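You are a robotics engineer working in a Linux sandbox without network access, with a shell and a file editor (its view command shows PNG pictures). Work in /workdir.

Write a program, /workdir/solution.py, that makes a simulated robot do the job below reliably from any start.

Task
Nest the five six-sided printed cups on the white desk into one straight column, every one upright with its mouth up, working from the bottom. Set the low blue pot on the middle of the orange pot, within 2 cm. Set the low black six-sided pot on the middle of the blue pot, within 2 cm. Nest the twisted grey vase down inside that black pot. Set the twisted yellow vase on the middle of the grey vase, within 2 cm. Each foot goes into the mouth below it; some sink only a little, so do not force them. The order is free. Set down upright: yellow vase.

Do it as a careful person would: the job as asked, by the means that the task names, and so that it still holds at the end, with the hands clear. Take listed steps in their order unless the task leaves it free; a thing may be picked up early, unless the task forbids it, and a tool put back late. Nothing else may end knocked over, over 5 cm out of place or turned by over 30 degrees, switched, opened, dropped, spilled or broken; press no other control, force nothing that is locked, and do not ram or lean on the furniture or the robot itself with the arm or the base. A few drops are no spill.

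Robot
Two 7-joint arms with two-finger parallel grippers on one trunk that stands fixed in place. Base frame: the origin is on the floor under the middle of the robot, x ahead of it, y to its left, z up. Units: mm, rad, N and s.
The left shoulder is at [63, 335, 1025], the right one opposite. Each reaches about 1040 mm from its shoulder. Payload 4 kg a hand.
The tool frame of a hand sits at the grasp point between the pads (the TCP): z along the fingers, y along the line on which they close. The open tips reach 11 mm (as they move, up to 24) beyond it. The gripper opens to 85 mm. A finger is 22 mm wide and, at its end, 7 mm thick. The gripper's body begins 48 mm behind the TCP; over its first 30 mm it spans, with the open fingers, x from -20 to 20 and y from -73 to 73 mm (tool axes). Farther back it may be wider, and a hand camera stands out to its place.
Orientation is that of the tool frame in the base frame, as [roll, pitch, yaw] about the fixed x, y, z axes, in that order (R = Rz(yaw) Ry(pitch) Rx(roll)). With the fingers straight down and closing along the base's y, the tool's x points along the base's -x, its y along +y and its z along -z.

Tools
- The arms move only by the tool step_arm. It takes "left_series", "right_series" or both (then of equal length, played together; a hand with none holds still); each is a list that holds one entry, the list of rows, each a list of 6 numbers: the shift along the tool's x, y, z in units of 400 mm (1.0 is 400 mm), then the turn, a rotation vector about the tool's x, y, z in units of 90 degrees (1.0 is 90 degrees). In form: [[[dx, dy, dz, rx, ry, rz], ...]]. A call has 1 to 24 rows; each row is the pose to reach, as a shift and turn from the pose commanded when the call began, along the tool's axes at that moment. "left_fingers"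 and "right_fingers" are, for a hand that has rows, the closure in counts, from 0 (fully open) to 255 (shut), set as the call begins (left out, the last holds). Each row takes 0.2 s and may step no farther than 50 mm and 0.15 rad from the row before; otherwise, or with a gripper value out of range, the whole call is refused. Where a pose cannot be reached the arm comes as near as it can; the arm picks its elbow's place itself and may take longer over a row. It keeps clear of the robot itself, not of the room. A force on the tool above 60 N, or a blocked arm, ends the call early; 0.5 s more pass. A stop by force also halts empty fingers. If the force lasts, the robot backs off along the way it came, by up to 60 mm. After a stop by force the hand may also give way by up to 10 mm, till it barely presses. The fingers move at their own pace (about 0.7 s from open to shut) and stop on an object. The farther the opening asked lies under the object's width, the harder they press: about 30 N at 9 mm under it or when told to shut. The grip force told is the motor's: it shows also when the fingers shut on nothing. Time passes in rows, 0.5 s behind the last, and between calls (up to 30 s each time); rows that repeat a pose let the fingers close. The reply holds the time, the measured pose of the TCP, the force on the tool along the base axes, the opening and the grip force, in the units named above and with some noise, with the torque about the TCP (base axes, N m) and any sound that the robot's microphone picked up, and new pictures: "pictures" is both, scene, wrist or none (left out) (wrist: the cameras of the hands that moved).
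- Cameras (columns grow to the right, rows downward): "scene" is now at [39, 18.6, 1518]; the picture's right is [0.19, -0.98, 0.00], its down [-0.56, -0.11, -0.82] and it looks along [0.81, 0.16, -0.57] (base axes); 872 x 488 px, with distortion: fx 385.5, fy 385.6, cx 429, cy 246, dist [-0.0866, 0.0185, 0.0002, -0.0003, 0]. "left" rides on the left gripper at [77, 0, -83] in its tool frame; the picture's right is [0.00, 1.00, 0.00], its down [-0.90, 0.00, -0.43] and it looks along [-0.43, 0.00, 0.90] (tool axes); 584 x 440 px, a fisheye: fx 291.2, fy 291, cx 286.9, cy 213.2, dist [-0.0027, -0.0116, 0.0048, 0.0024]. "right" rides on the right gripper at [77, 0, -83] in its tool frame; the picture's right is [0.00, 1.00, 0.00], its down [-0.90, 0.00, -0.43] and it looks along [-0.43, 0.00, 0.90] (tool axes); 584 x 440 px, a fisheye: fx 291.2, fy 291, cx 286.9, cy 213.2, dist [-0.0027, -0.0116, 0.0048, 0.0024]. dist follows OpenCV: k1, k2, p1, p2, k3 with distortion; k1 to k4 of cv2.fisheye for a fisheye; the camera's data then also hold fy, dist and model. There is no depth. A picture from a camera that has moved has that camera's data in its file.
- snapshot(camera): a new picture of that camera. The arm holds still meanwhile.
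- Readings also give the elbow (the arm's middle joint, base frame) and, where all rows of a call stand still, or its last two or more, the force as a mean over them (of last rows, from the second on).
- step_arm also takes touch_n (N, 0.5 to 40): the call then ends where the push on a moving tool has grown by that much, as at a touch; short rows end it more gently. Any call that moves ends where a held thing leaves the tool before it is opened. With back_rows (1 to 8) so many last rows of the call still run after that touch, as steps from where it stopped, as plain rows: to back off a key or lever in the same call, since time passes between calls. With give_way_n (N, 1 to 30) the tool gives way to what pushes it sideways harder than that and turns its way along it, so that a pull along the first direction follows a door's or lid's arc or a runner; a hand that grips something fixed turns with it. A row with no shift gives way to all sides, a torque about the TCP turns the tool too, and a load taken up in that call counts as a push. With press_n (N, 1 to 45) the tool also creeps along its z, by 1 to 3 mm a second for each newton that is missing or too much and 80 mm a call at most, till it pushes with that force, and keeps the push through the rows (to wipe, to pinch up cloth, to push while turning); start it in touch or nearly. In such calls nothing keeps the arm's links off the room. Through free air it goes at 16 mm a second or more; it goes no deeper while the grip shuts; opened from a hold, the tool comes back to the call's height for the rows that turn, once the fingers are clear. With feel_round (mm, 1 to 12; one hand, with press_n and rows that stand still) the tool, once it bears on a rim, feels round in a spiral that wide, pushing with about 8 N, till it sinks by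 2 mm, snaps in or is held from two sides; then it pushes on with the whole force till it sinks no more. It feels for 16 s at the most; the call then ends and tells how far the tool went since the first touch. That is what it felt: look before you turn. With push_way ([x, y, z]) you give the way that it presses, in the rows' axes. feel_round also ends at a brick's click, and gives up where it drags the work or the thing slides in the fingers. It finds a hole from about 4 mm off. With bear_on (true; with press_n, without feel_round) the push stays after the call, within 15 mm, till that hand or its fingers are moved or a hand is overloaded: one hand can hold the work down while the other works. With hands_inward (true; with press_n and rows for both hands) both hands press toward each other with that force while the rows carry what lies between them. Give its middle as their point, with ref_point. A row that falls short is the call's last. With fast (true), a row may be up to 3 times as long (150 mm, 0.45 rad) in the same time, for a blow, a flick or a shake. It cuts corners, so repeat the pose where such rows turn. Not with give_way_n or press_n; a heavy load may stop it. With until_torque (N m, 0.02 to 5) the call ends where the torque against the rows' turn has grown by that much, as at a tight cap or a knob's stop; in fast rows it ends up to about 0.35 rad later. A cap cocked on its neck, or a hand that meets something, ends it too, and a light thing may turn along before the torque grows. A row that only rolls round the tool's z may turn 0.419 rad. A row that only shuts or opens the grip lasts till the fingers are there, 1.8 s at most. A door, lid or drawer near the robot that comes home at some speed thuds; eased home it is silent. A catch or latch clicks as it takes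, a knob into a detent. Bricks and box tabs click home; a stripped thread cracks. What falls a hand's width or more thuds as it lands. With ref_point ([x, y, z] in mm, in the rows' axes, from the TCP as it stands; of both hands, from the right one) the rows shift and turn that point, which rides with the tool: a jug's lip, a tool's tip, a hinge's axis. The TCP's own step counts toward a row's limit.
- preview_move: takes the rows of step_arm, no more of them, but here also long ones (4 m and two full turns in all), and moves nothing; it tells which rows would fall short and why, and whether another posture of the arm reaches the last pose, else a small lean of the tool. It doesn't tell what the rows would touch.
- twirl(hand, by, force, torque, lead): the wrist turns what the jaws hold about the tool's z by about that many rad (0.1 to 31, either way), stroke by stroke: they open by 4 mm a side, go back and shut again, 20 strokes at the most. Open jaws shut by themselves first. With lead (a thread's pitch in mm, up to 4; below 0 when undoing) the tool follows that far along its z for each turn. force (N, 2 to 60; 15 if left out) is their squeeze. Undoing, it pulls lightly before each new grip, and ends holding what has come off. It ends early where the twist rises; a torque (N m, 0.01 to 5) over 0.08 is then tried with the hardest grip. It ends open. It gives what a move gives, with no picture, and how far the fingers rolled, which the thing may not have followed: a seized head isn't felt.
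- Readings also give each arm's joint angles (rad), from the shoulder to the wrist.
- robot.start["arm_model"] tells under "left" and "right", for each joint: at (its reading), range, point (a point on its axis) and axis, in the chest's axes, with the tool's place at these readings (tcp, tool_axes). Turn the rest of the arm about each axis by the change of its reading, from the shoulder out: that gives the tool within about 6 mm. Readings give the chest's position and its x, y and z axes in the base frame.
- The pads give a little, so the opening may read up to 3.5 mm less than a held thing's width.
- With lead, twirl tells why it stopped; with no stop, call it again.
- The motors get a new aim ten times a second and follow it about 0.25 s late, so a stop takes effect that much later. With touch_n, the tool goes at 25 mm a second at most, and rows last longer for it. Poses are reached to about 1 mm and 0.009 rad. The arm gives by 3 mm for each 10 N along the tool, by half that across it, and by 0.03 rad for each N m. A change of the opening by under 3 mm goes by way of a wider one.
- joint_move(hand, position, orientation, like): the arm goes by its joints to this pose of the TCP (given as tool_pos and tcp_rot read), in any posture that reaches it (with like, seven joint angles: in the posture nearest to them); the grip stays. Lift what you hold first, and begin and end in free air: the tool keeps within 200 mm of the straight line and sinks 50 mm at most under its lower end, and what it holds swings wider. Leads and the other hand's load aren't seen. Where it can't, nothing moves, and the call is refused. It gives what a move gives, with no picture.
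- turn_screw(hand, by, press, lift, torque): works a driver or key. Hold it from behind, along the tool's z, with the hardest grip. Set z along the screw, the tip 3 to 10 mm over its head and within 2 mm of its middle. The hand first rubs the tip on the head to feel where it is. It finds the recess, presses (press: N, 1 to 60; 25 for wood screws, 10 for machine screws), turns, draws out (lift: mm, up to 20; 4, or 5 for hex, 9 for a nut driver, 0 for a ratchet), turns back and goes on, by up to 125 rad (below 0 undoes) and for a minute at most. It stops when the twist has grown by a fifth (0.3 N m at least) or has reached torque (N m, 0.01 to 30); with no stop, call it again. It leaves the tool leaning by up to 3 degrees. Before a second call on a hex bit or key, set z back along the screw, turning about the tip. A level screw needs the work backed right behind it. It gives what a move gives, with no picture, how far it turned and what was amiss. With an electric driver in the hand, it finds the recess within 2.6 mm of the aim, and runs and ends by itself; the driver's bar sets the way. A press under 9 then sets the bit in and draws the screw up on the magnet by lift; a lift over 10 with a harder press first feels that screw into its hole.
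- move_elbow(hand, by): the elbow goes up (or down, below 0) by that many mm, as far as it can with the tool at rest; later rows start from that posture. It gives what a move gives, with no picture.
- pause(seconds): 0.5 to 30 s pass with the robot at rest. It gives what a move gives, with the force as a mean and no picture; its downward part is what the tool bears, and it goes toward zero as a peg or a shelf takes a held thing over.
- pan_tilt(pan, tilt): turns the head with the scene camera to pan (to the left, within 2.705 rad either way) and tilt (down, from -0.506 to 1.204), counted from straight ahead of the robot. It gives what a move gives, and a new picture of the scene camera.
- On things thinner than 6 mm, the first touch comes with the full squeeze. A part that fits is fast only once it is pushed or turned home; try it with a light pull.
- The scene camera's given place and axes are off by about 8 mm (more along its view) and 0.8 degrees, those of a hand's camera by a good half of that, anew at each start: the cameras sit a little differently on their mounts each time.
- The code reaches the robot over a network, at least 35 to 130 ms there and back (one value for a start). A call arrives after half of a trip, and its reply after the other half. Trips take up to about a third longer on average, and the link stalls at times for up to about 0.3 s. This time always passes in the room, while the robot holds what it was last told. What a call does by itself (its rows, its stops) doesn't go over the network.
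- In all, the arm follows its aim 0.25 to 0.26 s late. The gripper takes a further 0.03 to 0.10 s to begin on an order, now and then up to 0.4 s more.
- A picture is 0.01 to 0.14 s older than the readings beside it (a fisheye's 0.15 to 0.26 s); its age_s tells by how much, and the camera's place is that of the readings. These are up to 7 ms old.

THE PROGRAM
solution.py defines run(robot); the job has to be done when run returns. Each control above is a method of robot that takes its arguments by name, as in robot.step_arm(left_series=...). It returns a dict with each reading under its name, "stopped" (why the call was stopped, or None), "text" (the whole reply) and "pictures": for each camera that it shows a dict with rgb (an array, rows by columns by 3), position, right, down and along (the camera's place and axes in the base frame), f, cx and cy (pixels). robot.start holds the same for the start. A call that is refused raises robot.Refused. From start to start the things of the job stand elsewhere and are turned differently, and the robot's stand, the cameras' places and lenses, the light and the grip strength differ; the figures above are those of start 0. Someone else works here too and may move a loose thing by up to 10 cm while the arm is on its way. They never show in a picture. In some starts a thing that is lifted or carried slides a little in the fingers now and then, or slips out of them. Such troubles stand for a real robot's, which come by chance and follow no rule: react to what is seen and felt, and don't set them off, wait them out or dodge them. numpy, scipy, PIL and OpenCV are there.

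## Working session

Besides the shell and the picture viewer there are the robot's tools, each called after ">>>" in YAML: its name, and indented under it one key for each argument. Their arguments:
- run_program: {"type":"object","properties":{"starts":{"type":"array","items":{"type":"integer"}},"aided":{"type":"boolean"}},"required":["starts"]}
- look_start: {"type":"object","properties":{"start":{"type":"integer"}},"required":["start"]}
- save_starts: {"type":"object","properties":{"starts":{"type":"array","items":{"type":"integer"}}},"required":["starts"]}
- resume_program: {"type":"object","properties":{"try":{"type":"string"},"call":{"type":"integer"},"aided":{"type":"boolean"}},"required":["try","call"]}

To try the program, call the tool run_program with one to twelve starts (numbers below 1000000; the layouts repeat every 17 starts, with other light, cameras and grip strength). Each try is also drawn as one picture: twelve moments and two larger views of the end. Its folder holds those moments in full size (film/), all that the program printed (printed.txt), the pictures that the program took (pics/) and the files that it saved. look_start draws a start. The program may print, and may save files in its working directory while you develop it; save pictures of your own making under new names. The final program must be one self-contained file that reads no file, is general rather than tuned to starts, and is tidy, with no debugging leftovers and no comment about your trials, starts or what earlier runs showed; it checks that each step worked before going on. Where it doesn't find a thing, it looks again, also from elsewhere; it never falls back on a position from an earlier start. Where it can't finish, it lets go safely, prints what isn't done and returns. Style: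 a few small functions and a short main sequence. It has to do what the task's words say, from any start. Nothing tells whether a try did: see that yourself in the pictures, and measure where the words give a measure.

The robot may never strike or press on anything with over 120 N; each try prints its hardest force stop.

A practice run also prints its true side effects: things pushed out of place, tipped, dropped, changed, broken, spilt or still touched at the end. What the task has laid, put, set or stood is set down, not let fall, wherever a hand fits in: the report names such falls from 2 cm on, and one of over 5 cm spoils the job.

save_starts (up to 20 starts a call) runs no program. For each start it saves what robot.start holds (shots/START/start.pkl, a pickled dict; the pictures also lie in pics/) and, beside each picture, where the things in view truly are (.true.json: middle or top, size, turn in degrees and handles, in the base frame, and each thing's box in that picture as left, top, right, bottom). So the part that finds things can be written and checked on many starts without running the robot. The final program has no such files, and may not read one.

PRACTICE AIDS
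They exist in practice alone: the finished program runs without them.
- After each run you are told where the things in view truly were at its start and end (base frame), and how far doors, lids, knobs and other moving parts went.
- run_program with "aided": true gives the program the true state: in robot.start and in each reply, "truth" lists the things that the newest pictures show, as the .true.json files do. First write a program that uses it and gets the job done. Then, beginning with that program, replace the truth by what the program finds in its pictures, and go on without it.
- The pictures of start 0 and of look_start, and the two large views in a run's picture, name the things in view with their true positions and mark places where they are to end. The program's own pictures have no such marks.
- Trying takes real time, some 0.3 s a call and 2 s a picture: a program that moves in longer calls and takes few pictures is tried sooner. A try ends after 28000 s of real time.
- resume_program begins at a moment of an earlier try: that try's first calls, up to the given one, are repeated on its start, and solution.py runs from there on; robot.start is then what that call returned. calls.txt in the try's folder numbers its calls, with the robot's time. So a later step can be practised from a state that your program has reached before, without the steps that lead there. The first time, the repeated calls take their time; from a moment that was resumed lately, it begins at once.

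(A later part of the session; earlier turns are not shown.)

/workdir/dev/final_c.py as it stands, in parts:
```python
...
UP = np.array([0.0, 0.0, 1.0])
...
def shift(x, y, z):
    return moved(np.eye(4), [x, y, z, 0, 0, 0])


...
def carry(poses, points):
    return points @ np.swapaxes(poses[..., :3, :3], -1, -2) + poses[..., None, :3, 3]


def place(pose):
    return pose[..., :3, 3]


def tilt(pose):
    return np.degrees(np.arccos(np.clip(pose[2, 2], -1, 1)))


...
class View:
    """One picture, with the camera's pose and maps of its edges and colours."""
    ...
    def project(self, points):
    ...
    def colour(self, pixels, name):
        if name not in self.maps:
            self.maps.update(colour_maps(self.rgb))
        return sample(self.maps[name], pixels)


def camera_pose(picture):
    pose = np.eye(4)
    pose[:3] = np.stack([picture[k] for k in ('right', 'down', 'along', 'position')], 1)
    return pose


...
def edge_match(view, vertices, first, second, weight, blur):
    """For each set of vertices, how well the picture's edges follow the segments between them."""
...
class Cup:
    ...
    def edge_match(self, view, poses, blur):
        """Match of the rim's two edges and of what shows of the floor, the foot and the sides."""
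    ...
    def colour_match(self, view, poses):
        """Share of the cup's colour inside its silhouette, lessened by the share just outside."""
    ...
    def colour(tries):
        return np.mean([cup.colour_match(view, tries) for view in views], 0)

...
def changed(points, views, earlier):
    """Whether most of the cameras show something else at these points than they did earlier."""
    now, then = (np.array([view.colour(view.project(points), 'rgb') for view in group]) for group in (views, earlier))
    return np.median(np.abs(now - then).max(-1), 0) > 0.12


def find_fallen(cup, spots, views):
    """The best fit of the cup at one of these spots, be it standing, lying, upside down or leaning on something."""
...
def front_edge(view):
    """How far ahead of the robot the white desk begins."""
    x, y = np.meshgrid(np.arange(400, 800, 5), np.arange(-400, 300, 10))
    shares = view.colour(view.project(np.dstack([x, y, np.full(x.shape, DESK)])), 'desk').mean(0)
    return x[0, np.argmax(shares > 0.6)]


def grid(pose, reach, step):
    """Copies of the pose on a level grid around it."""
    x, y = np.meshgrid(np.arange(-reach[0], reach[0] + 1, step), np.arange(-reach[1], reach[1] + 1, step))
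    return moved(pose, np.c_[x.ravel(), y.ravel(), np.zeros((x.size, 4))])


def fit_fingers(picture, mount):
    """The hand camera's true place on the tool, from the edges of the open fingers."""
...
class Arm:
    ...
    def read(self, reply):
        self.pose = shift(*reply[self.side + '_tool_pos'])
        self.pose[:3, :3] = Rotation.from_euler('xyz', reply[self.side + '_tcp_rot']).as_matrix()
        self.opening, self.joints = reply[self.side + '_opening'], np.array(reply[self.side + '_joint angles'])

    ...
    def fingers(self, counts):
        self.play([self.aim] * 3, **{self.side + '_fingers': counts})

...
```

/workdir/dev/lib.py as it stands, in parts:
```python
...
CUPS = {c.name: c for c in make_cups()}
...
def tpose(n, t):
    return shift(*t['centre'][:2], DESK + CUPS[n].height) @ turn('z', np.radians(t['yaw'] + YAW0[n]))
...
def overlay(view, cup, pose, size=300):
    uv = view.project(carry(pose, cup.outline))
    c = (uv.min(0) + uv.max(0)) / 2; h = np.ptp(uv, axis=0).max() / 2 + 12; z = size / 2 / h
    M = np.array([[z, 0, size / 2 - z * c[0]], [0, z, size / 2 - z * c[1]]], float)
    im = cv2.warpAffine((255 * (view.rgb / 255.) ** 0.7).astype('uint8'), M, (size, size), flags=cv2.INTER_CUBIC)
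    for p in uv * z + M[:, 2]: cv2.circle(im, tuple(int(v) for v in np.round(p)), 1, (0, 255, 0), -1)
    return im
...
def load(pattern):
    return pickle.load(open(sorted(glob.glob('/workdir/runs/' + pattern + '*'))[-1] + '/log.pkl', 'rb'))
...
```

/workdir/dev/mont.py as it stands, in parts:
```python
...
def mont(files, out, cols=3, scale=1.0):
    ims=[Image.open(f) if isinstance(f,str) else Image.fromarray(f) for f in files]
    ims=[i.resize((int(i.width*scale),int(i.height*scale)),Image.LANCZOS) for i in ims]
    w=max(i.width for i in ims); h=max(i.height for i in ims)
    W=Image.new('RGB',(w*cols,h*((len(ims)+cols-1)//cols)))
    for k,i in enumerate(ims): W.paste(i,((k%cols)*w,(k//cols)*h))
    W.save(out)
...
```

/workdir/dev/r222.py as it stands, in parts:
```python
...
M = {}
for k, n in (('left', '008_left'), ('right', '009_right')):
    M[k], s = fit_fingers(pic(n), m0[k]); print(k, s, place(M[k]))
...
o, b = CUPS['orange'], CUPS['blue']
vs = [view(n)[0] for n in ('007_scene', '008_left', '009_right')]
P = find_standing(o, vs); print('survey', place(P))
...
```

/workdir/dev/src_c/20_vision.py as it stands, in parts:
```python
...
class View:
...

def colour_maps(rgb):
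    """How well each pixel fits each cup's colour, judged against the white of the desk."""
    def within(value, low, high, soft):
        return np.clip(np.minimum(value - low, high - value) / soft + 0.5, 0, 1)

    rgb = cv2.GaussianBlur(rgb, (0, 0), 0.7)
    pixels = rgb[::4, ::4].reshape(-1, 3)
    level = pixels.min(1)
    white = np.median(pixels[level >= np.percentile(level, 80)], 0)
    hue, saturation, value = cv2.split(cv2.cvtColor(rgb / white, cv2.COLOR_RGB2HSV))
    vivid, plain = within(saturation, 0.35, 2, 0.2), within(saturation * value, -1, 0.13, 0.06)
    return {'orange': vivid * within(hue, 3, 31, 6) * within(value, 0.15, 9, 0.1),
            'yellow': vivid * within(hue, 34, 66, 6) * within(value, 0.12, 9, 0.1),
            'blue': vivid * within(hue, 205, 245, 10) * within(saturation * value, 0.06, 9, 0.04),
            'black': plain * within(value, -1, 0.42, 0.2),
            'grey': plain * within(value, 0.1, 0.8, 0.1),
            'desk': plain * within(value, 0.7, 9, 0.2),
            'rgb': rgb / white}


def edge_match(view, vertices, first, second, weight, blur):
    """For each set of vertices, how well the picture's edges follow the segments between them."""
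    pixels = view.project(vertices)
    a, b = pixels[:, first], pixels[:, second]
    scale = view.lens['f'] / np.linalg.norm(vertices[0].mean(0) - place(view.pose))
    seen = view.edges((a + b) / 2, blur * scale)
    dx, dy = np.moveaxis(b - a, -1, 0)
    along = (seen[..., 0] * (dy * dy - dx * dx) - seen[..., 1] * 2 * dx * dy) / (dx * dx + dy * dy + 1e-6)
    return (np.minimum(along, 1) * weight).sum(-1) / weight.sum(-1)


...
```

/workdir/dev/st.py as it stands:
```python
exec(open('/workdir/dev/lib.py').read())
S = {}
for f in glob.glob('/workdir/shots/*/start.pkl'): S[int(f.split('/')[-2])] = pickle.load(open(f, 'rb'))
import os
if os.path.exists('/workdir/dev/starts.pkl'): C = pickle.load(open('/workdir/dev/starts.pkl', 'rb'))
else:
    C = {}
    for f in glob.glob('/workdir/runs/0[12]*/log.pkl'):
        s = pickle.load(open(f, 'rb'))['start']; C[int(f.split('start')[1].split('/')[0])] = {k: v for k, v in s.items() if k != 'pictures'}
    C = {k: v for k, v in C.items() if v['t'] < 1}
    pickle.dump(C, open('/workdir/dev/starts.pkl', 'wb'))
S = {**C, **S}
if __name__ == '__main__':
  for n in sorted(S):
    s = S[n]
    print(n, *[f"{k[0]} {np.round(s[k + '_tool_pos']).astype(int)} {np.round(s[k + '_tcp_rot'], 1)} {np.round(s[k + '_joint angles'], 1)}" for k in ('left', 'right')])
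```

```bash
cd /workdir && cat dev/lib.py; cat dev/hunts.py; cat dev/h3.py; cat dev/mont.py; ls dev/hunts | head -50; cat runs/041_start607/pics/114_left.json; ls runs/041_start607/pics/*.png | wc -l;  ls runs/041_start607/pics/*.png | sed -n 45,140p | xargs -n1 basename | tr '\n' ' '
```

```text
import glob, pickle, json, sys, time
exec(''.join(open(f).read() for f in sorted(glob.glob('/workdir/src/[0-9]*.py'))))
sys.path.insert(0, '/workdir/dev')
from mont import mont
np.set_printoptions(precision=2, suppress=True, linewidth=170)
NAMES = ['blue', 'orange', 'black', 'grey', 'yellow']
CUPS = {c.name: c for c in make_cups()}
YAW0 = dict(blue=0, orange=0, black=0, grey=-3, yellow=4.5)
def tpose(n, t):
    return shift(*t['centre'][:2], DESK + CUPS[n].height) @ turn('z', np.radians(t['yaw'] + YAW0[n]))
def toolpose(e):
    T = np.eye(4); T[:3, :3] = e['R']; T[:3, 3] = e['p']; return T
def overlay(view, cup, pose, size=300):
    uv = view.project(carry(pose, cup.outline))
    c = (uv.min(0) + uv.max(0)) / 2; h = np.ptp(uv, axis=0).max() / 2 + 12; z = size / 2 / h
    M = np.array([[z, 0, size / 2 - z * c[0]], [0, z, size / 2 - z * c[1]]], float)
    im = cv2.warpAffine((255 * (view.rgb / 255.) ** 0.7).astype('uint8'), M, (size, size), flags=cv2.INTER_CUBIC)
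    for p in uv * z + M[:, 2]: cv2.circle(im, tuple(int(v) for v in np.round(p)), 1, (0, 255, 0), -1)
    return im
def rpose(r, side):
    T = shift(*r[side + '_tool_pos']); T[:3, :3] = Rotation.from_euler('xyz', r[side + '_tcp_rot']).as_matrix(); return T
def printed(truth): return [t for t in truth or [] if 'printed' in t['name']]
def survey_views(s):
    L = pickle.load(open(f'/workdir/runs/007_start{s}/log.pkl','rb'))
    out = {}
    for e in L['log']:
        for k, p in e['reply']['pictures'].items():
            if k == 'scene': out[k] = View(p)
            else:
                m0 = np.linalg.inv(rpose(L['start'], k)) @ camera_pose(L['start']['pictures'][k])
                m, sc = fit_fingers(p, m0)
                out[k] = View(p, rpose(L['log'][3]['reply'], k) @ m)
    return out, dict(zip(NAMES, printed(L['log'][-1]['reply']['truth'])))
def load(pattern):
    return pickle.load(open(sorted(glob.glob('/workdir/runs/' + pattern + '*'))[-1] + '/log.pkl', 'rb'))
def pics(L, lo, hi):
    return [p['rgb'] for e in L['log'][lo-1:hi] for p in e['reply']['pictures'].values()]
"""Collect every logged hunt: close views, latest and first survey, truth."""
exec(open('/workdir/dev/lib.py').read())
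import os
os.makedirs('/workdir/dev/hunts', exist_ok=True)
for f in sorted(glob.glob('/workdir/runs/' + sys.argv[1] + '*/log.pkl')):
    L = pickle.load(open(f, 'rb')); log = L['log']
    hs = [e for e in L['ev'] if e[2] == 'spot' and e[3] == 'hunt']
    if not hs: continue
    m0 = {k: np.linalg.inv(rpose(L['start'], k)) @ camera_pose(L['start']['pictures'][k]) for k in ('left', 'right')}
    M = {}
    def pv(j):
        k, p = list(log[j]['reply']['pictures'].items())[0]
        if k == 'scene': return p, camera_pose(p)
        if k not in M: M[k] = fit_fingers(p, m0[k])[0]
        return p, camera_pose(p) @ np.linalg.inv(m0[k]) @ M[k]
    surveys = [j for j, e in enumerate(log) if e['call'] == 'pan_tilt']
    first = [pv(j) for j in range(surveys[0], surveys[0] + 3)]
    T0 = dict(zip(NAMES, printed(log[surveys[0]]['reply']['truth'])))
    for e in hs:
        i = e[0]; fn, n, before, pose, sc, vp, truth = e[3:]
        s = max(j for j in surveys if j < i)
        close = [j for j in range(s + 3, i) if log[j]['call'] == 'snapshot'][-2:]
        if len(close) < 2: continue
        c = [t for t in printed(log[s]['reply']['truth'])]
        true = dict(zip(NAMES, c))[n] if len(c) == 5 else None
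        pickle.dump(dict(name=n, point=place(before), pose=pose, score=sc, first=first, now=[pv(j) for j in range(s, s + 3)], close=[pv(j) for j in close], true=true, home=T0[n]['centre']), open(f'/workdir/dev/hunts/{f[14:26]}_{i:03d}.pkl', 'wb'))
exec(open('/workdir/dev/lib.py').read())
cv2.setNumThreads(1)
for f in sorted(glob.glob('/workdir/dev/hunts/' + sys.argv[1] + '*')):
    H = pickle.load(open(f, 'rb')); cup = CUPS[H['name']]
    if H['pose'] is None or H['score'] < 0.37: continue
    now, first = [View(*p) for p in H['now']], [View(*p) for p in H['first']]
    pts = carry(H['pose'][None], cup.outline[::4] * [0.6, 0.6, 0.8] - UP * 0.1 * cup.height)
    T = H['true']; e = np.linalg.norm(carry(H['pose'], UP[None] * -cup.height / 2)[0] - T['centre'])
    home = np.hypot(*np.moveaxis(pts - H['home'], -1, 0)[:2]) < 60
    print('TRUE ' if e < 8 else 'false', f[19:-4], cup.name, f"{H['score']:.2f} med {changed(pts, now, first).mean():.2f} +home {(home | changed(pts, now, first)).mean():.2f} scene {changed(pts, now[:1], first[:1]).mean():.2f} +home {(home | changed(pts, now[:1], first[:1])).mean():.2f}")
import sys
from PIL import Image
def mont(files, out, cols=3, scale=1.0):
    ims=[Image.open(f) if isinstance(f,str) else Image.fromarray(f) for f in files]
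    ims=[i.resize((int(i.width*scale),int(i.height*scale)),Image.LANCZOS) for i in ims]
    w=max(i.width for i in ims); h=max(i.height for i in ims)
    W=Image.new('RGB',(w*cols,h*((len(ims)+cols-1)//cols)))
    for k,i in enumerate(ims): W.paste(i,((k%cols)*w,(k//cols)*h))
    W.save(out)
if __name__=='__main__':
    mont(sys.argv[3:],'/workdir/pics/a.png',int(sys.argv[1]),float(sys.argv[2]))
014_start205_047.pkl
014_start208_045.pkl
014_start208_108.pkl
014_start209_046.pkl
014_start209_088.pkl
014_start209_321.pkl
014_start209_326.pkl
014_start209_330.pkl
014_start209_335.pkl
014_start209_340.pkl
014_start209_345.pkl
014_start209_350.pkl
014_start209_355.pkl
014_start209_359.pkl
014_start209_371.pkl
014_start209_376.pkl
014_start210_039.pkl
014_start210_056.pkl
014_start210_096.pkl
014_start210_101.pkl
017_start212_019.pkl
017_start214_062.pkl
017_start215_096.pkl
017_start215_135.pkl
018_start221_072.pkl
020_start241_069.pkl
020_start241_140.pkl
020_start242_041.pkl
020_start242_061.pkl
020_start242_136.pkl
020_start242_140.pkl
020_start242_144.pkl
020_start242_148.pkl
020_start242_152.pkl
020_start242_166.pkl
020_start242_170.pkl
020_start242_174.pkl
020_start242_179.pkl
020_start242_190.pkl
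020_start242_204.pkl
020_start242_219.pkl
020_start242_234.pkl
020_start242_238.pkl
020_start242_242.pkl
020_start242_247.pkl
020_start242_258.pkl
020_start242_266.pkl
020_start242_270.pkl
020_start242_274.pkl
020_start242_280.pkl
{"position": [614.1, 272.8, 1080.4], "right": [0.0145, -0.9999, -0.002], "down": [-0.9982, -0.0143, -0.0594], "along": [0.0594, 0.0028, -0.9982], "f": 291.2, "cx": 286.9, "cy": 213.2, "fy": 291.0, "dist": [-0.0027, -0.0116, 0.0048, 0.0024], "model": "fisheye", "age_s": 0.225}125
112_right.png 114_left.png 116_left.png 119_left.png 121_left.png 123_left.png 126_left.png 128_left.png 130_left.png 133_left.png 135_left.png 139_right.png 141_right.png 143_right.png 145_right.png 148_right.png 150_right.png 152_right.png 154_right.png 156_scene.png 157_left.png 158_right.png 160_left.png 162_left.png 164_left.png 167_left.png 169_left.png 171_left.png 173_left.png 176_left.png 178_left.png 180_left.png 184_right.png 186_right.png 188_right.png 190_right.png 193_right.png 195_right.png 197_right.png 199_right.png 201_scene.png 202_left.png 203_right.png 205_left.png 207_left.png 209_left.png 211_left.png 214_left.png 216_left.png 218_left.png 220_left.png 224_left.png 226_left.png 228_left.png 231_left.png 237_left.png 239_scene.png 240_left.png 241_right.png 243_left.png 245_left.png 247_left.png 250_left.png 252_left.png 255_left.png 259_left.png 262_left.png 266_scene.png 267_left.png 268_right.png 270_left.png 272_left.png 274_left.png 277_left.png 279_left.png 281_left.png 285_left.png 288_left.png 290_scene.png 291_left.png 292_right.png 
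```

```bash
cd /workdir && cat dev/proxy.py; cat dev/g2.py; cat dev/mock.py
```

```text
import pickle, sys, time
EV = []
def note(*a):
    EV.append((len(PROXY.log), PROXY.t) + a)
class Proxy:
    def __init__(s, robot):
        s.robot, s.start, s.log, s.truth, s.t = robot, robot.start, [], robot.start.get('truth'), 0
        s.Refused = robot.Refused
    def __getattr__(s, name):
        def call(**kw):
            try: r = getattr(s.robot, name)(**kw)
            except s.Refused as e:
                note('refused', name, str(e)); raise
            if "left_force" in r: s.last = r
            if r.get('truth'): s.truth = r['truth']
            s.t = r.get('t', s.t)
            s.log.append(dict(call=name, kw=kw, reply=r, fn=[f for f in (sys._getframe(i).f_code.co_name for i in range(1, 4))]))
            return r
        return call

def _wrap(cls, name, after):
    f = getattr(cls, name)
    def g(self, *a, **k):
        r = f(self, *a, **k)
        after(self, r, *a, **k)
        return r
    setattr(cls, name, g)
_find = find
LAST = [None]
def find(*a):
    LAST[0] = _find(*a)
    return LAST[0]
_spot = Job.spot
def spot(self, cup, view, *a, **k):
    before = cup.pose
    try: return _spot(self, cup, view, *a, **k)
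    finally: note('spot', sys._getframe(1).f_code.co_name, cup.name, before, None if LAST[0][0] is None else LAST[0][0].copy(), LAST[0][1], view.pose, PROXY.truth)
Job.spot = spot
_wrap(Job, 'survey', lambda j, r: note('survey', len(j.column), {c.name: c.pose for c in j.cups}, PROXY.truth))
_wrap(Job, 'insert', lambda j, r, arm, base, seat: note('insert', arm.cup.name + ('' if r else ' FAILED') + ' rel%.0f' % (np.degrees(np.arctan2(*(np.linalg.inv(base.pose) @ arm.pose @ arm.hold)[1::-1, 0])) % 60), arm.side, arm.pose @ arm.hold, base.pose.copy(), arm.cup.height, PROXY.last[arm.side + '_force'], PROXY.last['stopped']))
_ff = find_fallen
def find_fallen(cup, spots, views):
    r = _ff(cup, spots, views)
    note('spot', 'hunt', cup.name, shift(*sys._getframe(1).f_locals['point']), r[0], r[1], views[-1].pose, PROXY.truth)
    return r
_tinit = Trouble.__init__
def _ti(self, *a):
    _tinit(self, *a); note('trouble', *a)
Trouble.__init__ = _ti

_run = run
def run(robot):
    global PROXY
    PROXY = Proxy(robot)
    try: _run(PROXY)
    finally: pickle.dump(dict(start=robot.start, log=PROXY.log, ev=EV), open('log.pkl', 'wb'))
"""Planning only: can a cup that has toppled somewhere along its carry be stood up again?"""
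exec(open('/workdir/dev/lib.py').read())
LAY = pickle.load(open('/workdir/dev/layouts.pkl', 'rb')); SV = pickle.load(open('/workdir/dev/surveys.pkl', 'rb'))
class R: start = {**pickle.load(open('/workdir/shots/0/start.pkl', 'rb'))}
VIEWS = {}
class J(Job):
    def pick(self, arm, cup, grip):
        arm.tried.append(cup.pose @ grip)
        arm.cup, arm.hold = cup, np.linalg.inv(grip); self.notes.append(f'{arm.side[0]} L{np.degrees(leaning(cup.pose @ grip)):.0f} h{np.degrees(heading(cup.pose @ grip)):.0f}')
    def set_down(self, arm, goals, costs):
        cup = arm.cup; cup.pose = choose_goal(arm, goals, costs, self.others(cup)); T = cup.pose @ np.linalg.inv(arm.hold)
        mid = carry(cup.pose, UP[None] * -cup.height / 2)[0]
        self.notes.append(f'> D{mid[0] - self.edge:.0f} y{mid[1]:.0f} t{tilt(cup.pose):.0f} L{np.degrees(leaning(T)):.0f} h{np.degrees(heading(T)):.0f} sh{self.desk_share(shift(*mid)[None], 50)[0]:.1f};'); arm.cup = None
        self.worst = min(self.worst, self.desk_share(shift(*mid)[None], 50)[0])
def case(seed):
    rng = np.random.default_rng(seed); i = seed % 17; k = 1 + seed // 17 % 4
    if i not in VIEWS: VIEWS[i] = [View(*v) for v in SV[i]]
    job = J(R); job.views = VIEWS[i]; job.edge = front_edge(job.views[0]); job.notes = []; job.worst = 1
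    for c in job.cups: c.pose = tpose(c.name, LAY[i][c.name])
    for a, b in zip(job.cups, job.cups[1:k]): b.pose = seats(b, a)[0]
    job.column = job.cups[:k]; cup = job.cups[k]; home = place(cup.pose)[:2].copy()
    while True:
        to = place(job.cups[0].pose)[:2] + [40, 0] - home
        xy = home + to * rng.uniform(0, 1) * rng.uniform(0.5, 1) * max(0, 1 - 100 / np.linalg.norm(to))
        a = rng.uniform(0, 6.3); xy = xy + rng.uniform(30, 150) * np.array([np.cos(a), np.sin(a)]); h = rng.uniform(-np.pi, np.pi)
        cup.pose = shift(*xy, 0) @ turn('z', h) @ cup.lying @ turn('z', rng.uniform(0, 6))
        pts = carry(cup.pose, np.r_[cup.outline, (cup.outline[:48] + cup.outline[144:]) / 2])
        if xy[0] > job.edge + 25 and min(o.gap(pts).min() for o in job.others(cup)) > 0 and (np.linalg.norm(xy - home) < 60 or job.desk_share(shift(*xy, 0)[None], 35)[0] > 0.85): break
    gap = min(o.gap(pts).min() for o in job.others(cup))
    label = f'{seed} lay{i} {cup.name} {xy.round()} h{np.degrees(h):.0f} gap{gap:.0f}'
    t0 = time.time(); ok = False
    for n in range(5):
        if tilt(cup.pose) < 45 and choose_grasp(job.arms, cup, seats(cup, job.column[-1]), 0, job.others(cup), job.others(cup, *job.column))[0]: ok = True; break
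        try: job.rearrange(cup)
        except Trouble as t: job.notes.append(str(t)); break
    return ok, n, job.worst, xy[0], h, gap, f'{label} {time.time() - t0:.0f}s ' + ' '.join(job.notes)
if __name__ == '__main__':
    from multiprocessing import Pool
    import os
    with Pool(os.cpu_count()) as p: out = p.map(case, range(int(sys.argv[1])), 1)
    pickle.dump(out, open('/tmp/g2.pkl', 'wb'))
    print('ok', sum(o[0] for o in out), 'of', len(out), 'steps', np.bincount([o[1] for o in out if o[0]]), 'poor spots', sum(o[2] < 0.85 for o in out))
    for o in [o for o in out if not o[0]][:int(sys.argv[2]) if len(sys.argv) > 2 else 40]: print(o[-1][:170])
"""Kinematic stand-in for the robot: checks control flow and planning only."""
exec(open('/workdir/dev/lib.py').read())
LAY = pickle.load(open('/workdir/dev/layouts.pkl','rb'))
START = pickle.load(open('/workdir/shots/0/start.pkl','rb'))
class Refused(Exception): pass
class Mock:
    Refused = Refused
    def __init__(s, truth):
        s.start, s.truth = START, truth
        s.T = {k: rpose(START, k) for k in ('left','right')}; s.open = dict(left=85., right=85.); s.held = {}
        s.calls = 0; s.notes = []; s.worst = 0; s.tight = 99
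    def reply(s, stopped=None):
        r = dict(stopped=stopped, pictures={k: dict(START['pictures'][k], side=k) for k in START['pictures']})
        for k, T in s.T.items():
            r[k+'_tool_pos'] = place(T).tolist(); r[k+'_tcp_rot'] = Rotation.from_matrix(T[:3,:3]).as_euler('xyz').tolist(); r[k+'_opening'] = s.open[k]; r[k+'_force'] = [0,0,0]; r[k+'_joint angles'] = POSTURE
        return r
    def snapshot(s, camera): return s.reply()
    def pan_tilt(s, pan, tilt): return s.reply()
    def support(s, n):
        c, P = CUPS[n], s.truth[n]
        low = carry(P, c.outline)[:, 2].min()
        for m, Q in list(s.truth.items())[::-1]:
            if m != n and np.linalg.norm((place(Q) - place(P))[:2]) < 10 and Q[2,3] < P[2,3] and tilt(P) < 2: return low - (Q[2,3] - c.sink[1] + 1)
        return low - DESK
    def step_arm(s, touch_n=None, **kw):
        s.calls += 1
        k = 'left' if 'left_series' in kw else 'right'
        rows = np.array(kw[k+'_series'][0]); assert 1 <= len(rows) <= 24 and np.isfinite(rows).all()
        f = kw.get(k+'_fingers')
        if f == 255:
            s.open[k] = 0
            for n, P in s.truth.items():
                q = carry(np.linalg.inv(P), place(s.T[k])[None])[0]
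                if np.hypot(*q[:2]) < 6 and -CUPS[n].height < q[2] < 5 and (k not in s.held or q[2] > -20):
                    s.held[k] = n, np.linalg.inv(s.T[k]) @ P; s.open[k] = 2*CUPS[n].mouth; s.notes.append(f"{k[0]}:{n[:3]} t{tilt(P):.0f} L{np.degrees(leaning(s.T[k])):.0f}")
        if f == 0:
            if k in s.held: s.notes.append(f">t{tilt(s.truth[s.held[k][0]]):.0f} L{np.degrees(leaning(s.T[k])):.0f}"); assert s.support(s.held[k][0]) < 6, s.support(s.held[k][0])
            s.open[k] = 85.; s.held.pop(k, None)
        T0 = s.T[k]
        for r in rows:
            D = np.eye(4); D[:3,3] = r[:3]*400; D[:3,:3] = Rotation.from_rotvec(r[3:]*np.pi/2).as_matrix()
            T = T0 @ D
            assert np.linalg.norm(place(T)-place(s.T[k])) <= 50 and Rotation.from_matrix(T[:3,:3] @ s.T[k][:3,:3].T).magnitude() <= 0.15
            s.T[k] = T
            st = np.linalg.norm(place(T) - 309.5*T[:3,2] - [63, 335 if k=='left' else -335, 1025]); s.worst = max(s.worst, st)
            if k in s.held:
                n, H = s.held[k]; s.truth[n] = T @ H
                if touch_n and s.support(n) < 0: return s.reply('touch')
        return s.reply()
def fake_find(cup, poses, spread, *views):
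    P = M.truth[cup.name]
    if not len(poses): return None, 0
    ok = (np.linalg.norm(place(poses) - place(P), axis=1) < 12) & (poses[:, :3, 2] @ P[:3, 2] > 0.9)
    return (P.copy(), 0.7) if ok.any() else (None, 0.0)
find = fake_find
def find_standing(cup, views): return M.truth[cup.name].copy() if tilt(M.truth[cup.name]) < 5 else None
def find_fallen(cup, spots, views): return M.truth[cup.name].copy(), 0.7 * (np.abs(M.truth[cup.name][:2, 3] - spots[:, :2, 3]).max(1).min() < 20)
def changed(points, *a): return np.ones(points.shape[:-1], bool)
def fit_fingers(picture, mount): return mount, 0.9
def front_edge(view): return 560
Cup.edge_match = lambda c, v, poses, b: -np.linalg.norm(poses - M.truth[c.name], axis=(1, 2))
Cup.colour_match = lambda c, v, poses: 0
class View:
    def __init__(s, picture, pose=None): s.lens = picture; s.pose = camera_pose(picture) if pose is None else pose
    def project(s, p): return p
    def colour(s, p, name):
        x, y = p[..., 0], p[..., 1]
        return ((x > 560) & (y < 480) & ~((x > 810) & (y < -160)) & (x < 960)).astype(float)
def go(truth, label):
    global M
    M = Mock(truth); t0 = time.time()
    import io, contextlib
    buf = io.StringIO()
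    with contextlib.redirect_stdout(buf): run(M)
    label += ' ' + ';'.join(sorted(set(buf.getvalue().splitlines())))
    z = [M.truth[n] for n in CUPS]
    ok = all(np.linalg.norm((place(a)-place(b))[:2]) < 5 and a[2,3] < b[2,3] and tilt(b) < 3 for a, b in zip(z, z[1:]))
    print(label, 'OK' if ok else 'FAIL', M.calls, f'st{M.worst:.0f} {time.time()-t0:.0f}s', ' '.join(a + b for a, b in zip(M.notes[::2], M.notes[1::2]) if ' t0 ' not in a)[:150], len(M.notes)//2)
    return ok
if __name__ == '__main__':
    rng = np.random.default_rng(1)
    for i in range(int(sys.argv[2])):
        T = LAY[i % 17]
        truth = {n: tpose(n, T[n]) for n in CUPS}
        label = str(i)
        if sys.argv[1] != 'plain':
            n = list(CUPS)[1 + i % 4]; c = CUPS[n]
            while True:
                xy = np.array(T['orange']['centre'][:2]) + rng.uniform([-170, -250], [40, 250])
                if xy[0] > 590 and all(np.linalg.norm(xy - T[m]['centre'][:2]) > 95 for m in CUPS if m != n): break
            h = rng.uniform(-np.pi, np.pi)
            truth[n] = shift(*xy, 0) @ turn('z', h) @ (c.lying if sys.argv[1] == 'lying' else c.tipped(np.pi)) @ turn('z', rng.uniform(0, 6))
            label += f' {n} {xy.round()} h{np.degrees(h):.0f}'
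        go(truth, label)
```

```bash
cd /workdir && P=runs/041_start607/pics && python3 dev/mont.py 4 0.55 $P/{077,083,093,095,098,101,107,111,114,116,119,121,123,126,160,162,205,207,214,216}_left.png && ls $P | grep -c json
```

```text
125
```

View /workdir/pics/a.png

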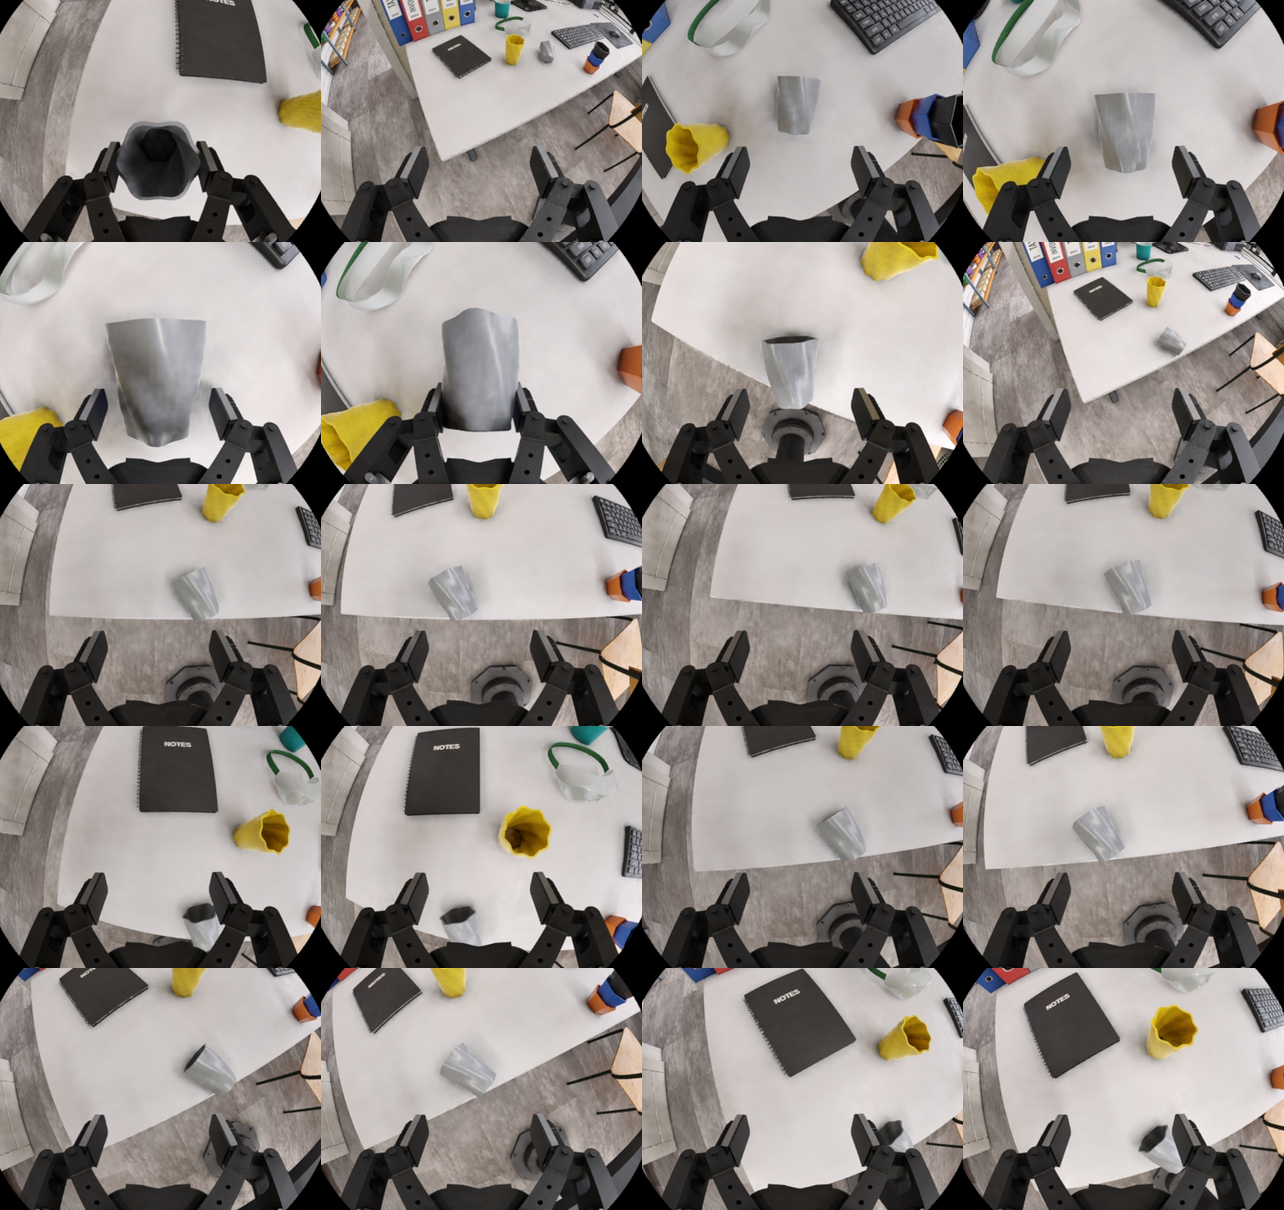

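```bash
cd /workdir && cat > dev/k1.py <<'E'
exec(open('/workdir/dev/lib.py').read())
from PIL import Image
def pic(run, name):
    d = json.load(open(f'/workdir/runs/{run}/pics/{name}.json')); d['rgb'] = np.array(Image.open(f'/workdir/runs/{run}/pics/{name}.png').convert('RGB'))
    for k in ('position', 'right', 'down', 'along'): d[k] = np.array(d[k])
    return d
def views(run, names):
    """Views with the hand cameras' mounts fitted to the fingers."""
    nominal = np.eye(4); nominal[:3] = np.array([[0, 1, 0], [-0.9, 0, -0.43], [-0.43, 0, 0.9], [77, 0, -83]]).T
    nominal[:3, :3] = Rotation.from_matrix(nominal[:3, :3]).as_matrix()
    out = []
    for n in names:
        p = pic(run, n)
        if 'scene' in n: out.append(View(p)); continue
        key = run, n.split('_')[1]
        if key not in FIX:
            first = sorted(glob.glob(f'/workdir/runs/{run}/pics/*_{key[1]}.png'))[1].split('/')[-1][:-4]
            FIX[key] = np.linalg.inv(nominal) @ fit_fingers(pic(run, first), nominal)[0]
        out.append(View(p, camera_pose(p) @ FIX[key]))
    return out
FIX = {}
if __name__ == '__main__':
    run = '041_start607'; cup = CUPS['grey']
    first = views(run, ['007_scene', '008_left', '009_right']); now = views(run, ['110_scene', '111_left', '112_right'])
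    print('edge', front_edge(first[0]))
    ims = []
    for pair in (['114_left', '116_left'], ['119_left', '121_left'], ['160_left', '162_left'], ['205_left', '207_left'], ['086_right', '089_right']):
        V = views(run, pair)
        spots = grid(shift(620, 230, 0) if 'left' in pair[0] else shift(750, 0, 0), (120, 120), 8)
        pose, score = find_fallen(cup, spots, V)
        if pose is None: print(pair, 'none'); continue
        print(pair, round(score, 2), place(pose).round(), tilt(pose).round(), 'edges', [cup.edge_match(v, pose[None], 1.2)[0].round(2) for v in V], 'colour', [cup.colour_match(v, pose[None])[0].round(2) for v in V], 'changed', changed(carry(pose[None], cup.outline * 0.8), now, first).mean().round(2))
        ims += [overlay(v, cup, pose) for v in V]
        V[0].colour(np.zeros((1, 1, 2)), 'grey'); ims.append(np.dstack([(255 * V[0].maps['grey']).astype('uint8')] * 3)[70:370, 200:500])
        print('value on cup', np.percentile(V[0].colour(V[0].project(carry(pose[None], cup.outline[:48] * 0.3 + cup.outline[144:] * 0.3 - UP * 15)), 'rgb').max(-1), [10, 50, 90]))
    mont(ims, '/workdir/pics/a.png', 3)
E
python3 dev/k1.py
```

```text
edge 590
['114_left', '116_left'] 0.36 [595. 332. 814.] 106.0 edges [np.float64(0.4), np.float64(0.32)] colour [np.float32(0.7), np.float32(0.61)] changed 0.0
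value on cup [0.71 0.75 0.78]
['119_left', '121_left'] 0.34 [599. 154. 824.] 88.0 edges [np.float64(0.34), np.float64(0.35)] colour [np.float32(0.71), np.float32(0.72)] changed 0.06
value on cup [0.66 0.71 0.75]
['160_left', '162_left'] 0.31 [600. 118. 824.] 92.0 edges [np.float64(0.21), np.float64(0.41)] colour [np.float32(0.69), np.float32(0.71)] changed 0.0
value on cup [0.22 0.59 0.7 ]
['205_left', '207_left'] 0.29 [589. 267. 821.] 109.0 edges [np.float64(0.27), np.float64(0.31)] colour [np.float32(0.56), np.float32(0.73)] changed 0.01
value on cup [0.22 0.67 0.75]
['086_right', '089_right'] 0.58 [827. -21. 824.] 84.0 edges [np.float64(0.82), np.float64(0.75)] colour [np.float32(0.29), np.float32(0.46)] changed 0.81
value on cup [0.7  0.83 0.87]
```

View /workdir/pics/a.png

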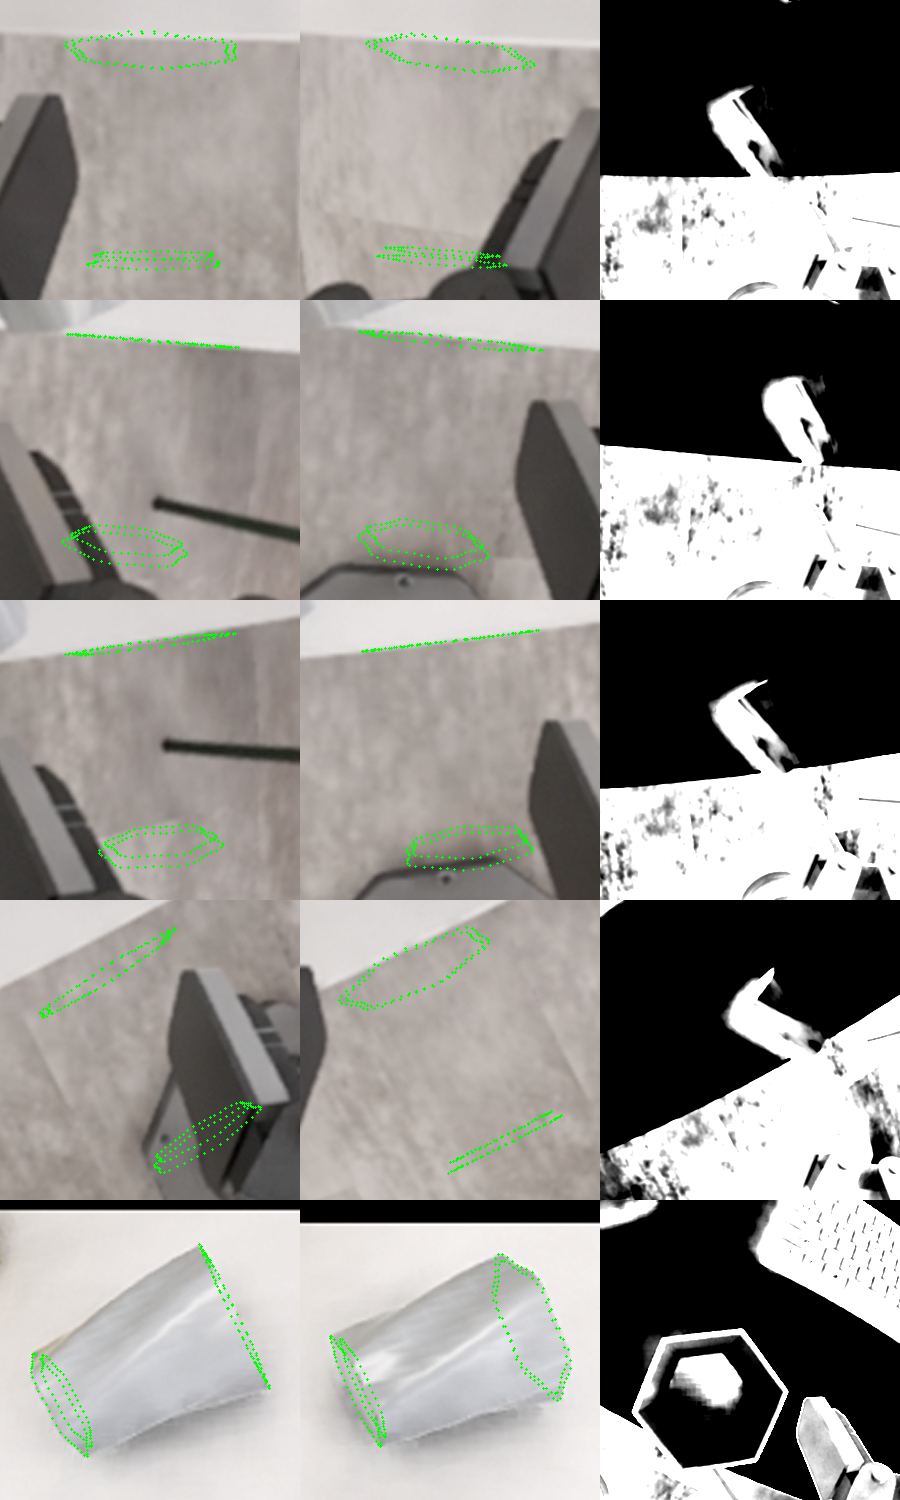

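```bash
cd /workdir && cat dev/h2.py; echo ------; cat dev/h1.py; echo -----; cat dev/st2.py; echo ----; cat dev/s1.py; nproc; free -g; ls runs/*/log.pkl | wc -l; du -sh runs; df -h /workdir | tail -1
```

```text
exec(open('/workdir/dev/lib.py').read())
cv2.setNumThreads(1)
for f in sorted(glob.glob('/workdir/dev/hunts/' + sys.argv[1] + '*'))[int(sys.argv[2])::int(sys.argv[3])]:
    H = pickle.load(open(f, 'rb')); cup = CUPS[H['name']]
    job = Job.__new__(Job); job.views, job.first_views = [View(*p) for p in H['now']], [View(*p) for p in H['first']]
    cup.first_pose = shift(*H['home'])
    t0 = time.process_time()
    spots = grid(shift(*H['point'][:2], 0), (200, 200), 8); spots = spots[job.likely(cup, carry(spots, UP[None] * (DESK + 30))) > 0]
    pose, s = find_fallen(cup, spots, [View(*p) for p in H['close']]) if len(spots) else (None, 0)
    T = H['true']; inside = T is not None and T['centre'][2] > 700 and np.abs(np.array(T['centre'][:2]) - H['point'][:2]).max() < 200
    def err(p): return None if p is None or T is None else np.linalg.norm(carry(p, UP[None] * -cup.height / 2)[0] - T['centre']).round()
    print(f[19:-4], cup.name, 'IN ' if inside else 'out', f"old {H['score']:.2f} e{err(H['pose'])} | n{len(spots)} new {s:.2f} e{err(pose)}", '' if pose is None else f'{place(pose).round()} t{tilt(pose):.0f}', '' if not s else f'share {job.likely(cup, carry(pose[None], cup.outline * 0.8))[0]:.2f}', flush=True)
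------
exec(open('/workdir/dev/lib.py').read())
out = []
for name in sys.argv[1:]:
    H = pickle.load(open(f'/workdir/dev/hunts/{name}.pkl', 'rb'))
    now, first = [View(*p) for p in H['now']], [View(*p) for p in H['first']]
    spots = grid(shift(760, -80, DESK + 30), (260, 600), 4); pts = place(spots).reshape(301, 131, 3)
    d = [np.abs(sample(cv2.GaussianBlur(a.rgb, (0, 0), 1.5), a.project(pts)) - sample(cv2.GaussianBlur(b.rgb, (0, 0), 1.5), b.project(pts))).max(-1).reshape(301, 131).T[::-1, ::-1] for a, b in zip(now, first)]
    top = sample(now[0].rgb, now[0].project(pts)).reshape(301, 131, 3).transpose(1, 0, 2)[::-1, ::-1]
    med = np.median(d, 0); over = top.copy(); over[med > 20] = (255, 0, 255)
    out.append(np.hstack([top] + [np.dstack([np.clip(x * 4, 0, 255)] * 3) for x in d] + [over]))
cv2.imwrite('/workdir/pics/h1.png', np.vstack(out)[..., ::-1])
-----
__name__ = 'x'
exec(open('/workdir/dev/st.py').read())
pickle.dump({n: {k: v for k, v in s.items() if k != 'pictures'} for n, s in S.items()}, open('/workdir/dev/allstarts.pkl', 'wb'))
print(len(S))
for side in ('left', 'right'):
    J = np.array([S[n][side + '_joint angles'] for n in sorted(S)]); P = np.array([S[n][side + '_tool_pos'] for n in sorted(S)])
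    R = np.array([S[n][side + '_tcp_rot'] for n in sorted(S)])
    print(side, 'min', J.min(0), P.min(0), 'max', J.max(0), P.max(0), np.abs(R).min(0), np.abs(R).max(0))
    for n, j, p in zip(sorted(S), J, P):
        if j[6] < 2.2 or j[1] < 0 or abs(j[0]) > 0.85 or abs(p[1]) > 270 or abs(p[1]) < 60: print(n, n % 17, side, p.round(), j.round(2), np.round(S[n][side + '_elbow']))
print(S[0]['arm_model']['left'])
----
def run(robot):
    arms = [Arm(robot, k) for k in ('left', 'right')]
    for a in arms: a.unfold()
    for a in arms:
        a.look(); print(a.side, round(a.mount_score, 2), place(a.mount).round(1), end='; ')
    r = robot.pan_tilt(pan=0, tilt=0.75)
    print(r.keys() if 0 else '')
2
               total        used        free      shared  buff/cache   available
Mem:               3           0           3           0           0           3
Swap:              0           0           0
109
9.0G	runs
/dev/vda        252G   12G   70G  15% /
```

```bash
cd /workdir && cat > dev/k2.py <<'E'
"""Collect logged close looks at the grey vase."""
exec(open('/workdir/dev/lib.py').read())
out = []; surveys = []
for f in sorted(glob.glob('/workdir/runs/0[1-4]*/log.pkl')):
    L = pickle.load(open(f, 'rb')); log = L['log']
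    if 'ev' not in L: continue
    n = 0
    for e in L['ev']:
        if e[2] == 'spot' and e[4] == 'grey' and e[3] != 'hunt' and e[6] is not None and e[7] > 0.35:
            j = max(j for j in range(e[0]) if log[j]['call'] == 'snapshot')
            lying = tilt(e[6]) > 45; n += 1
            if lying or n % 4 == 1:
                p = list(log[j]['reply']['pictures'].values())[0]
                out.append(dict(run=f[14:26], fn=e[3], pic=p, vp=e[8], pose=e[6], score=e[7], lying=lying))
pickle.dump(out, open('/workdir/dev/greys.pkl', 'wb')); print(len(out), sum(o['lying'] for o in out))
E
timeout 560 python3 dev/k2.py; python3 dev/hunts.py 03; python3 dev/hunts.py 04; ls dev/hunts | wc -l
```

```text
377 139
202
```

```bash
cd /workdir && cat > dev/k3.py <<'E'
exec(open('/workdir/dev/lib.py').read())
import inspect
G = pickle.load(open('/workdir/dev/greys.pkl', 'rb')); cup = CUPS['grey']
SV = pickle.load(open('/workdir/dev/surveys.pkl', 'rb')); LAY = pickle.load(open('/workdir/dev/layouts.pkl', 'rb'))
src = open('/workdir/src/20_vision.py').read(); body = src[src.index('def colour_maps'):src.index('def edge_match')]
for hi, soft in ((0.8, 0.1), (0.84, 0.1), (0.87, 0.1), (0.9, 0.1), (0.87, 0.2), (0.93, 0.1)):
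    exec(body.replace("within(value, 0.1, 0.8, 0.1)", f"within(value, 0.05 + {soft} / 2, {hi}, {soft})"))
    c = np.array([cup.colour_match(View(g['pic'], g['vp']), g['pose'][None])[0] for g in G]); ly = np.array([g['lying'] for g in G])
    s = np.array([[cup.colour_match(View(*v), tpose('grey', LAY[i]['grey'])[None])[0] for v in SV[i]] for i in range(17)])
    q = [0, 5, 25, 50]
    print(hi, soft, 'lying', np.percentile(c[ly], q), 'standing', np.percentile(c[~ly], q), 'survey', np.percentile(s, q), flush=True)
E
timeout 560 python3 dev/k3.py
```

```text
0.8 0.1 lying [0.19 0.35 0.59 0.71] standing [0.29 0.45 0.6  0.73] survey [0.4  0.48 0.65 0.81]
0.84 0.1 lying [0.16 0.41 0.58 0.7 ] standing [0.28 0.44 0.58 0.7 ] survey [0.45 0.52 0.68 0.79]
0.87 0.1 lying [0.15 0.4  0.56 0.68] standing [0.28 0.44 0.57 0.68] survey [0.52 0.53 0.68 0.76]
0.9 0.1 lying [0.16 0.38 0.55 0.66] standing [0.26 0.43 0.54 0.64] survey [0.5  0.53 0.66 0.74]
0.87 0.2 lying [0.13 0.25 0.47 0.63] standing [0.15 0.26 0.38 0.51] survey [0.51 0.53 0.65 0.74]
0.93 0.1 lying [0.18 0.4  0.53 0.63] standing [0.24 0.39 0.51 0.6 ] survey [0.48 0.52 0.63 0.7 ]
```

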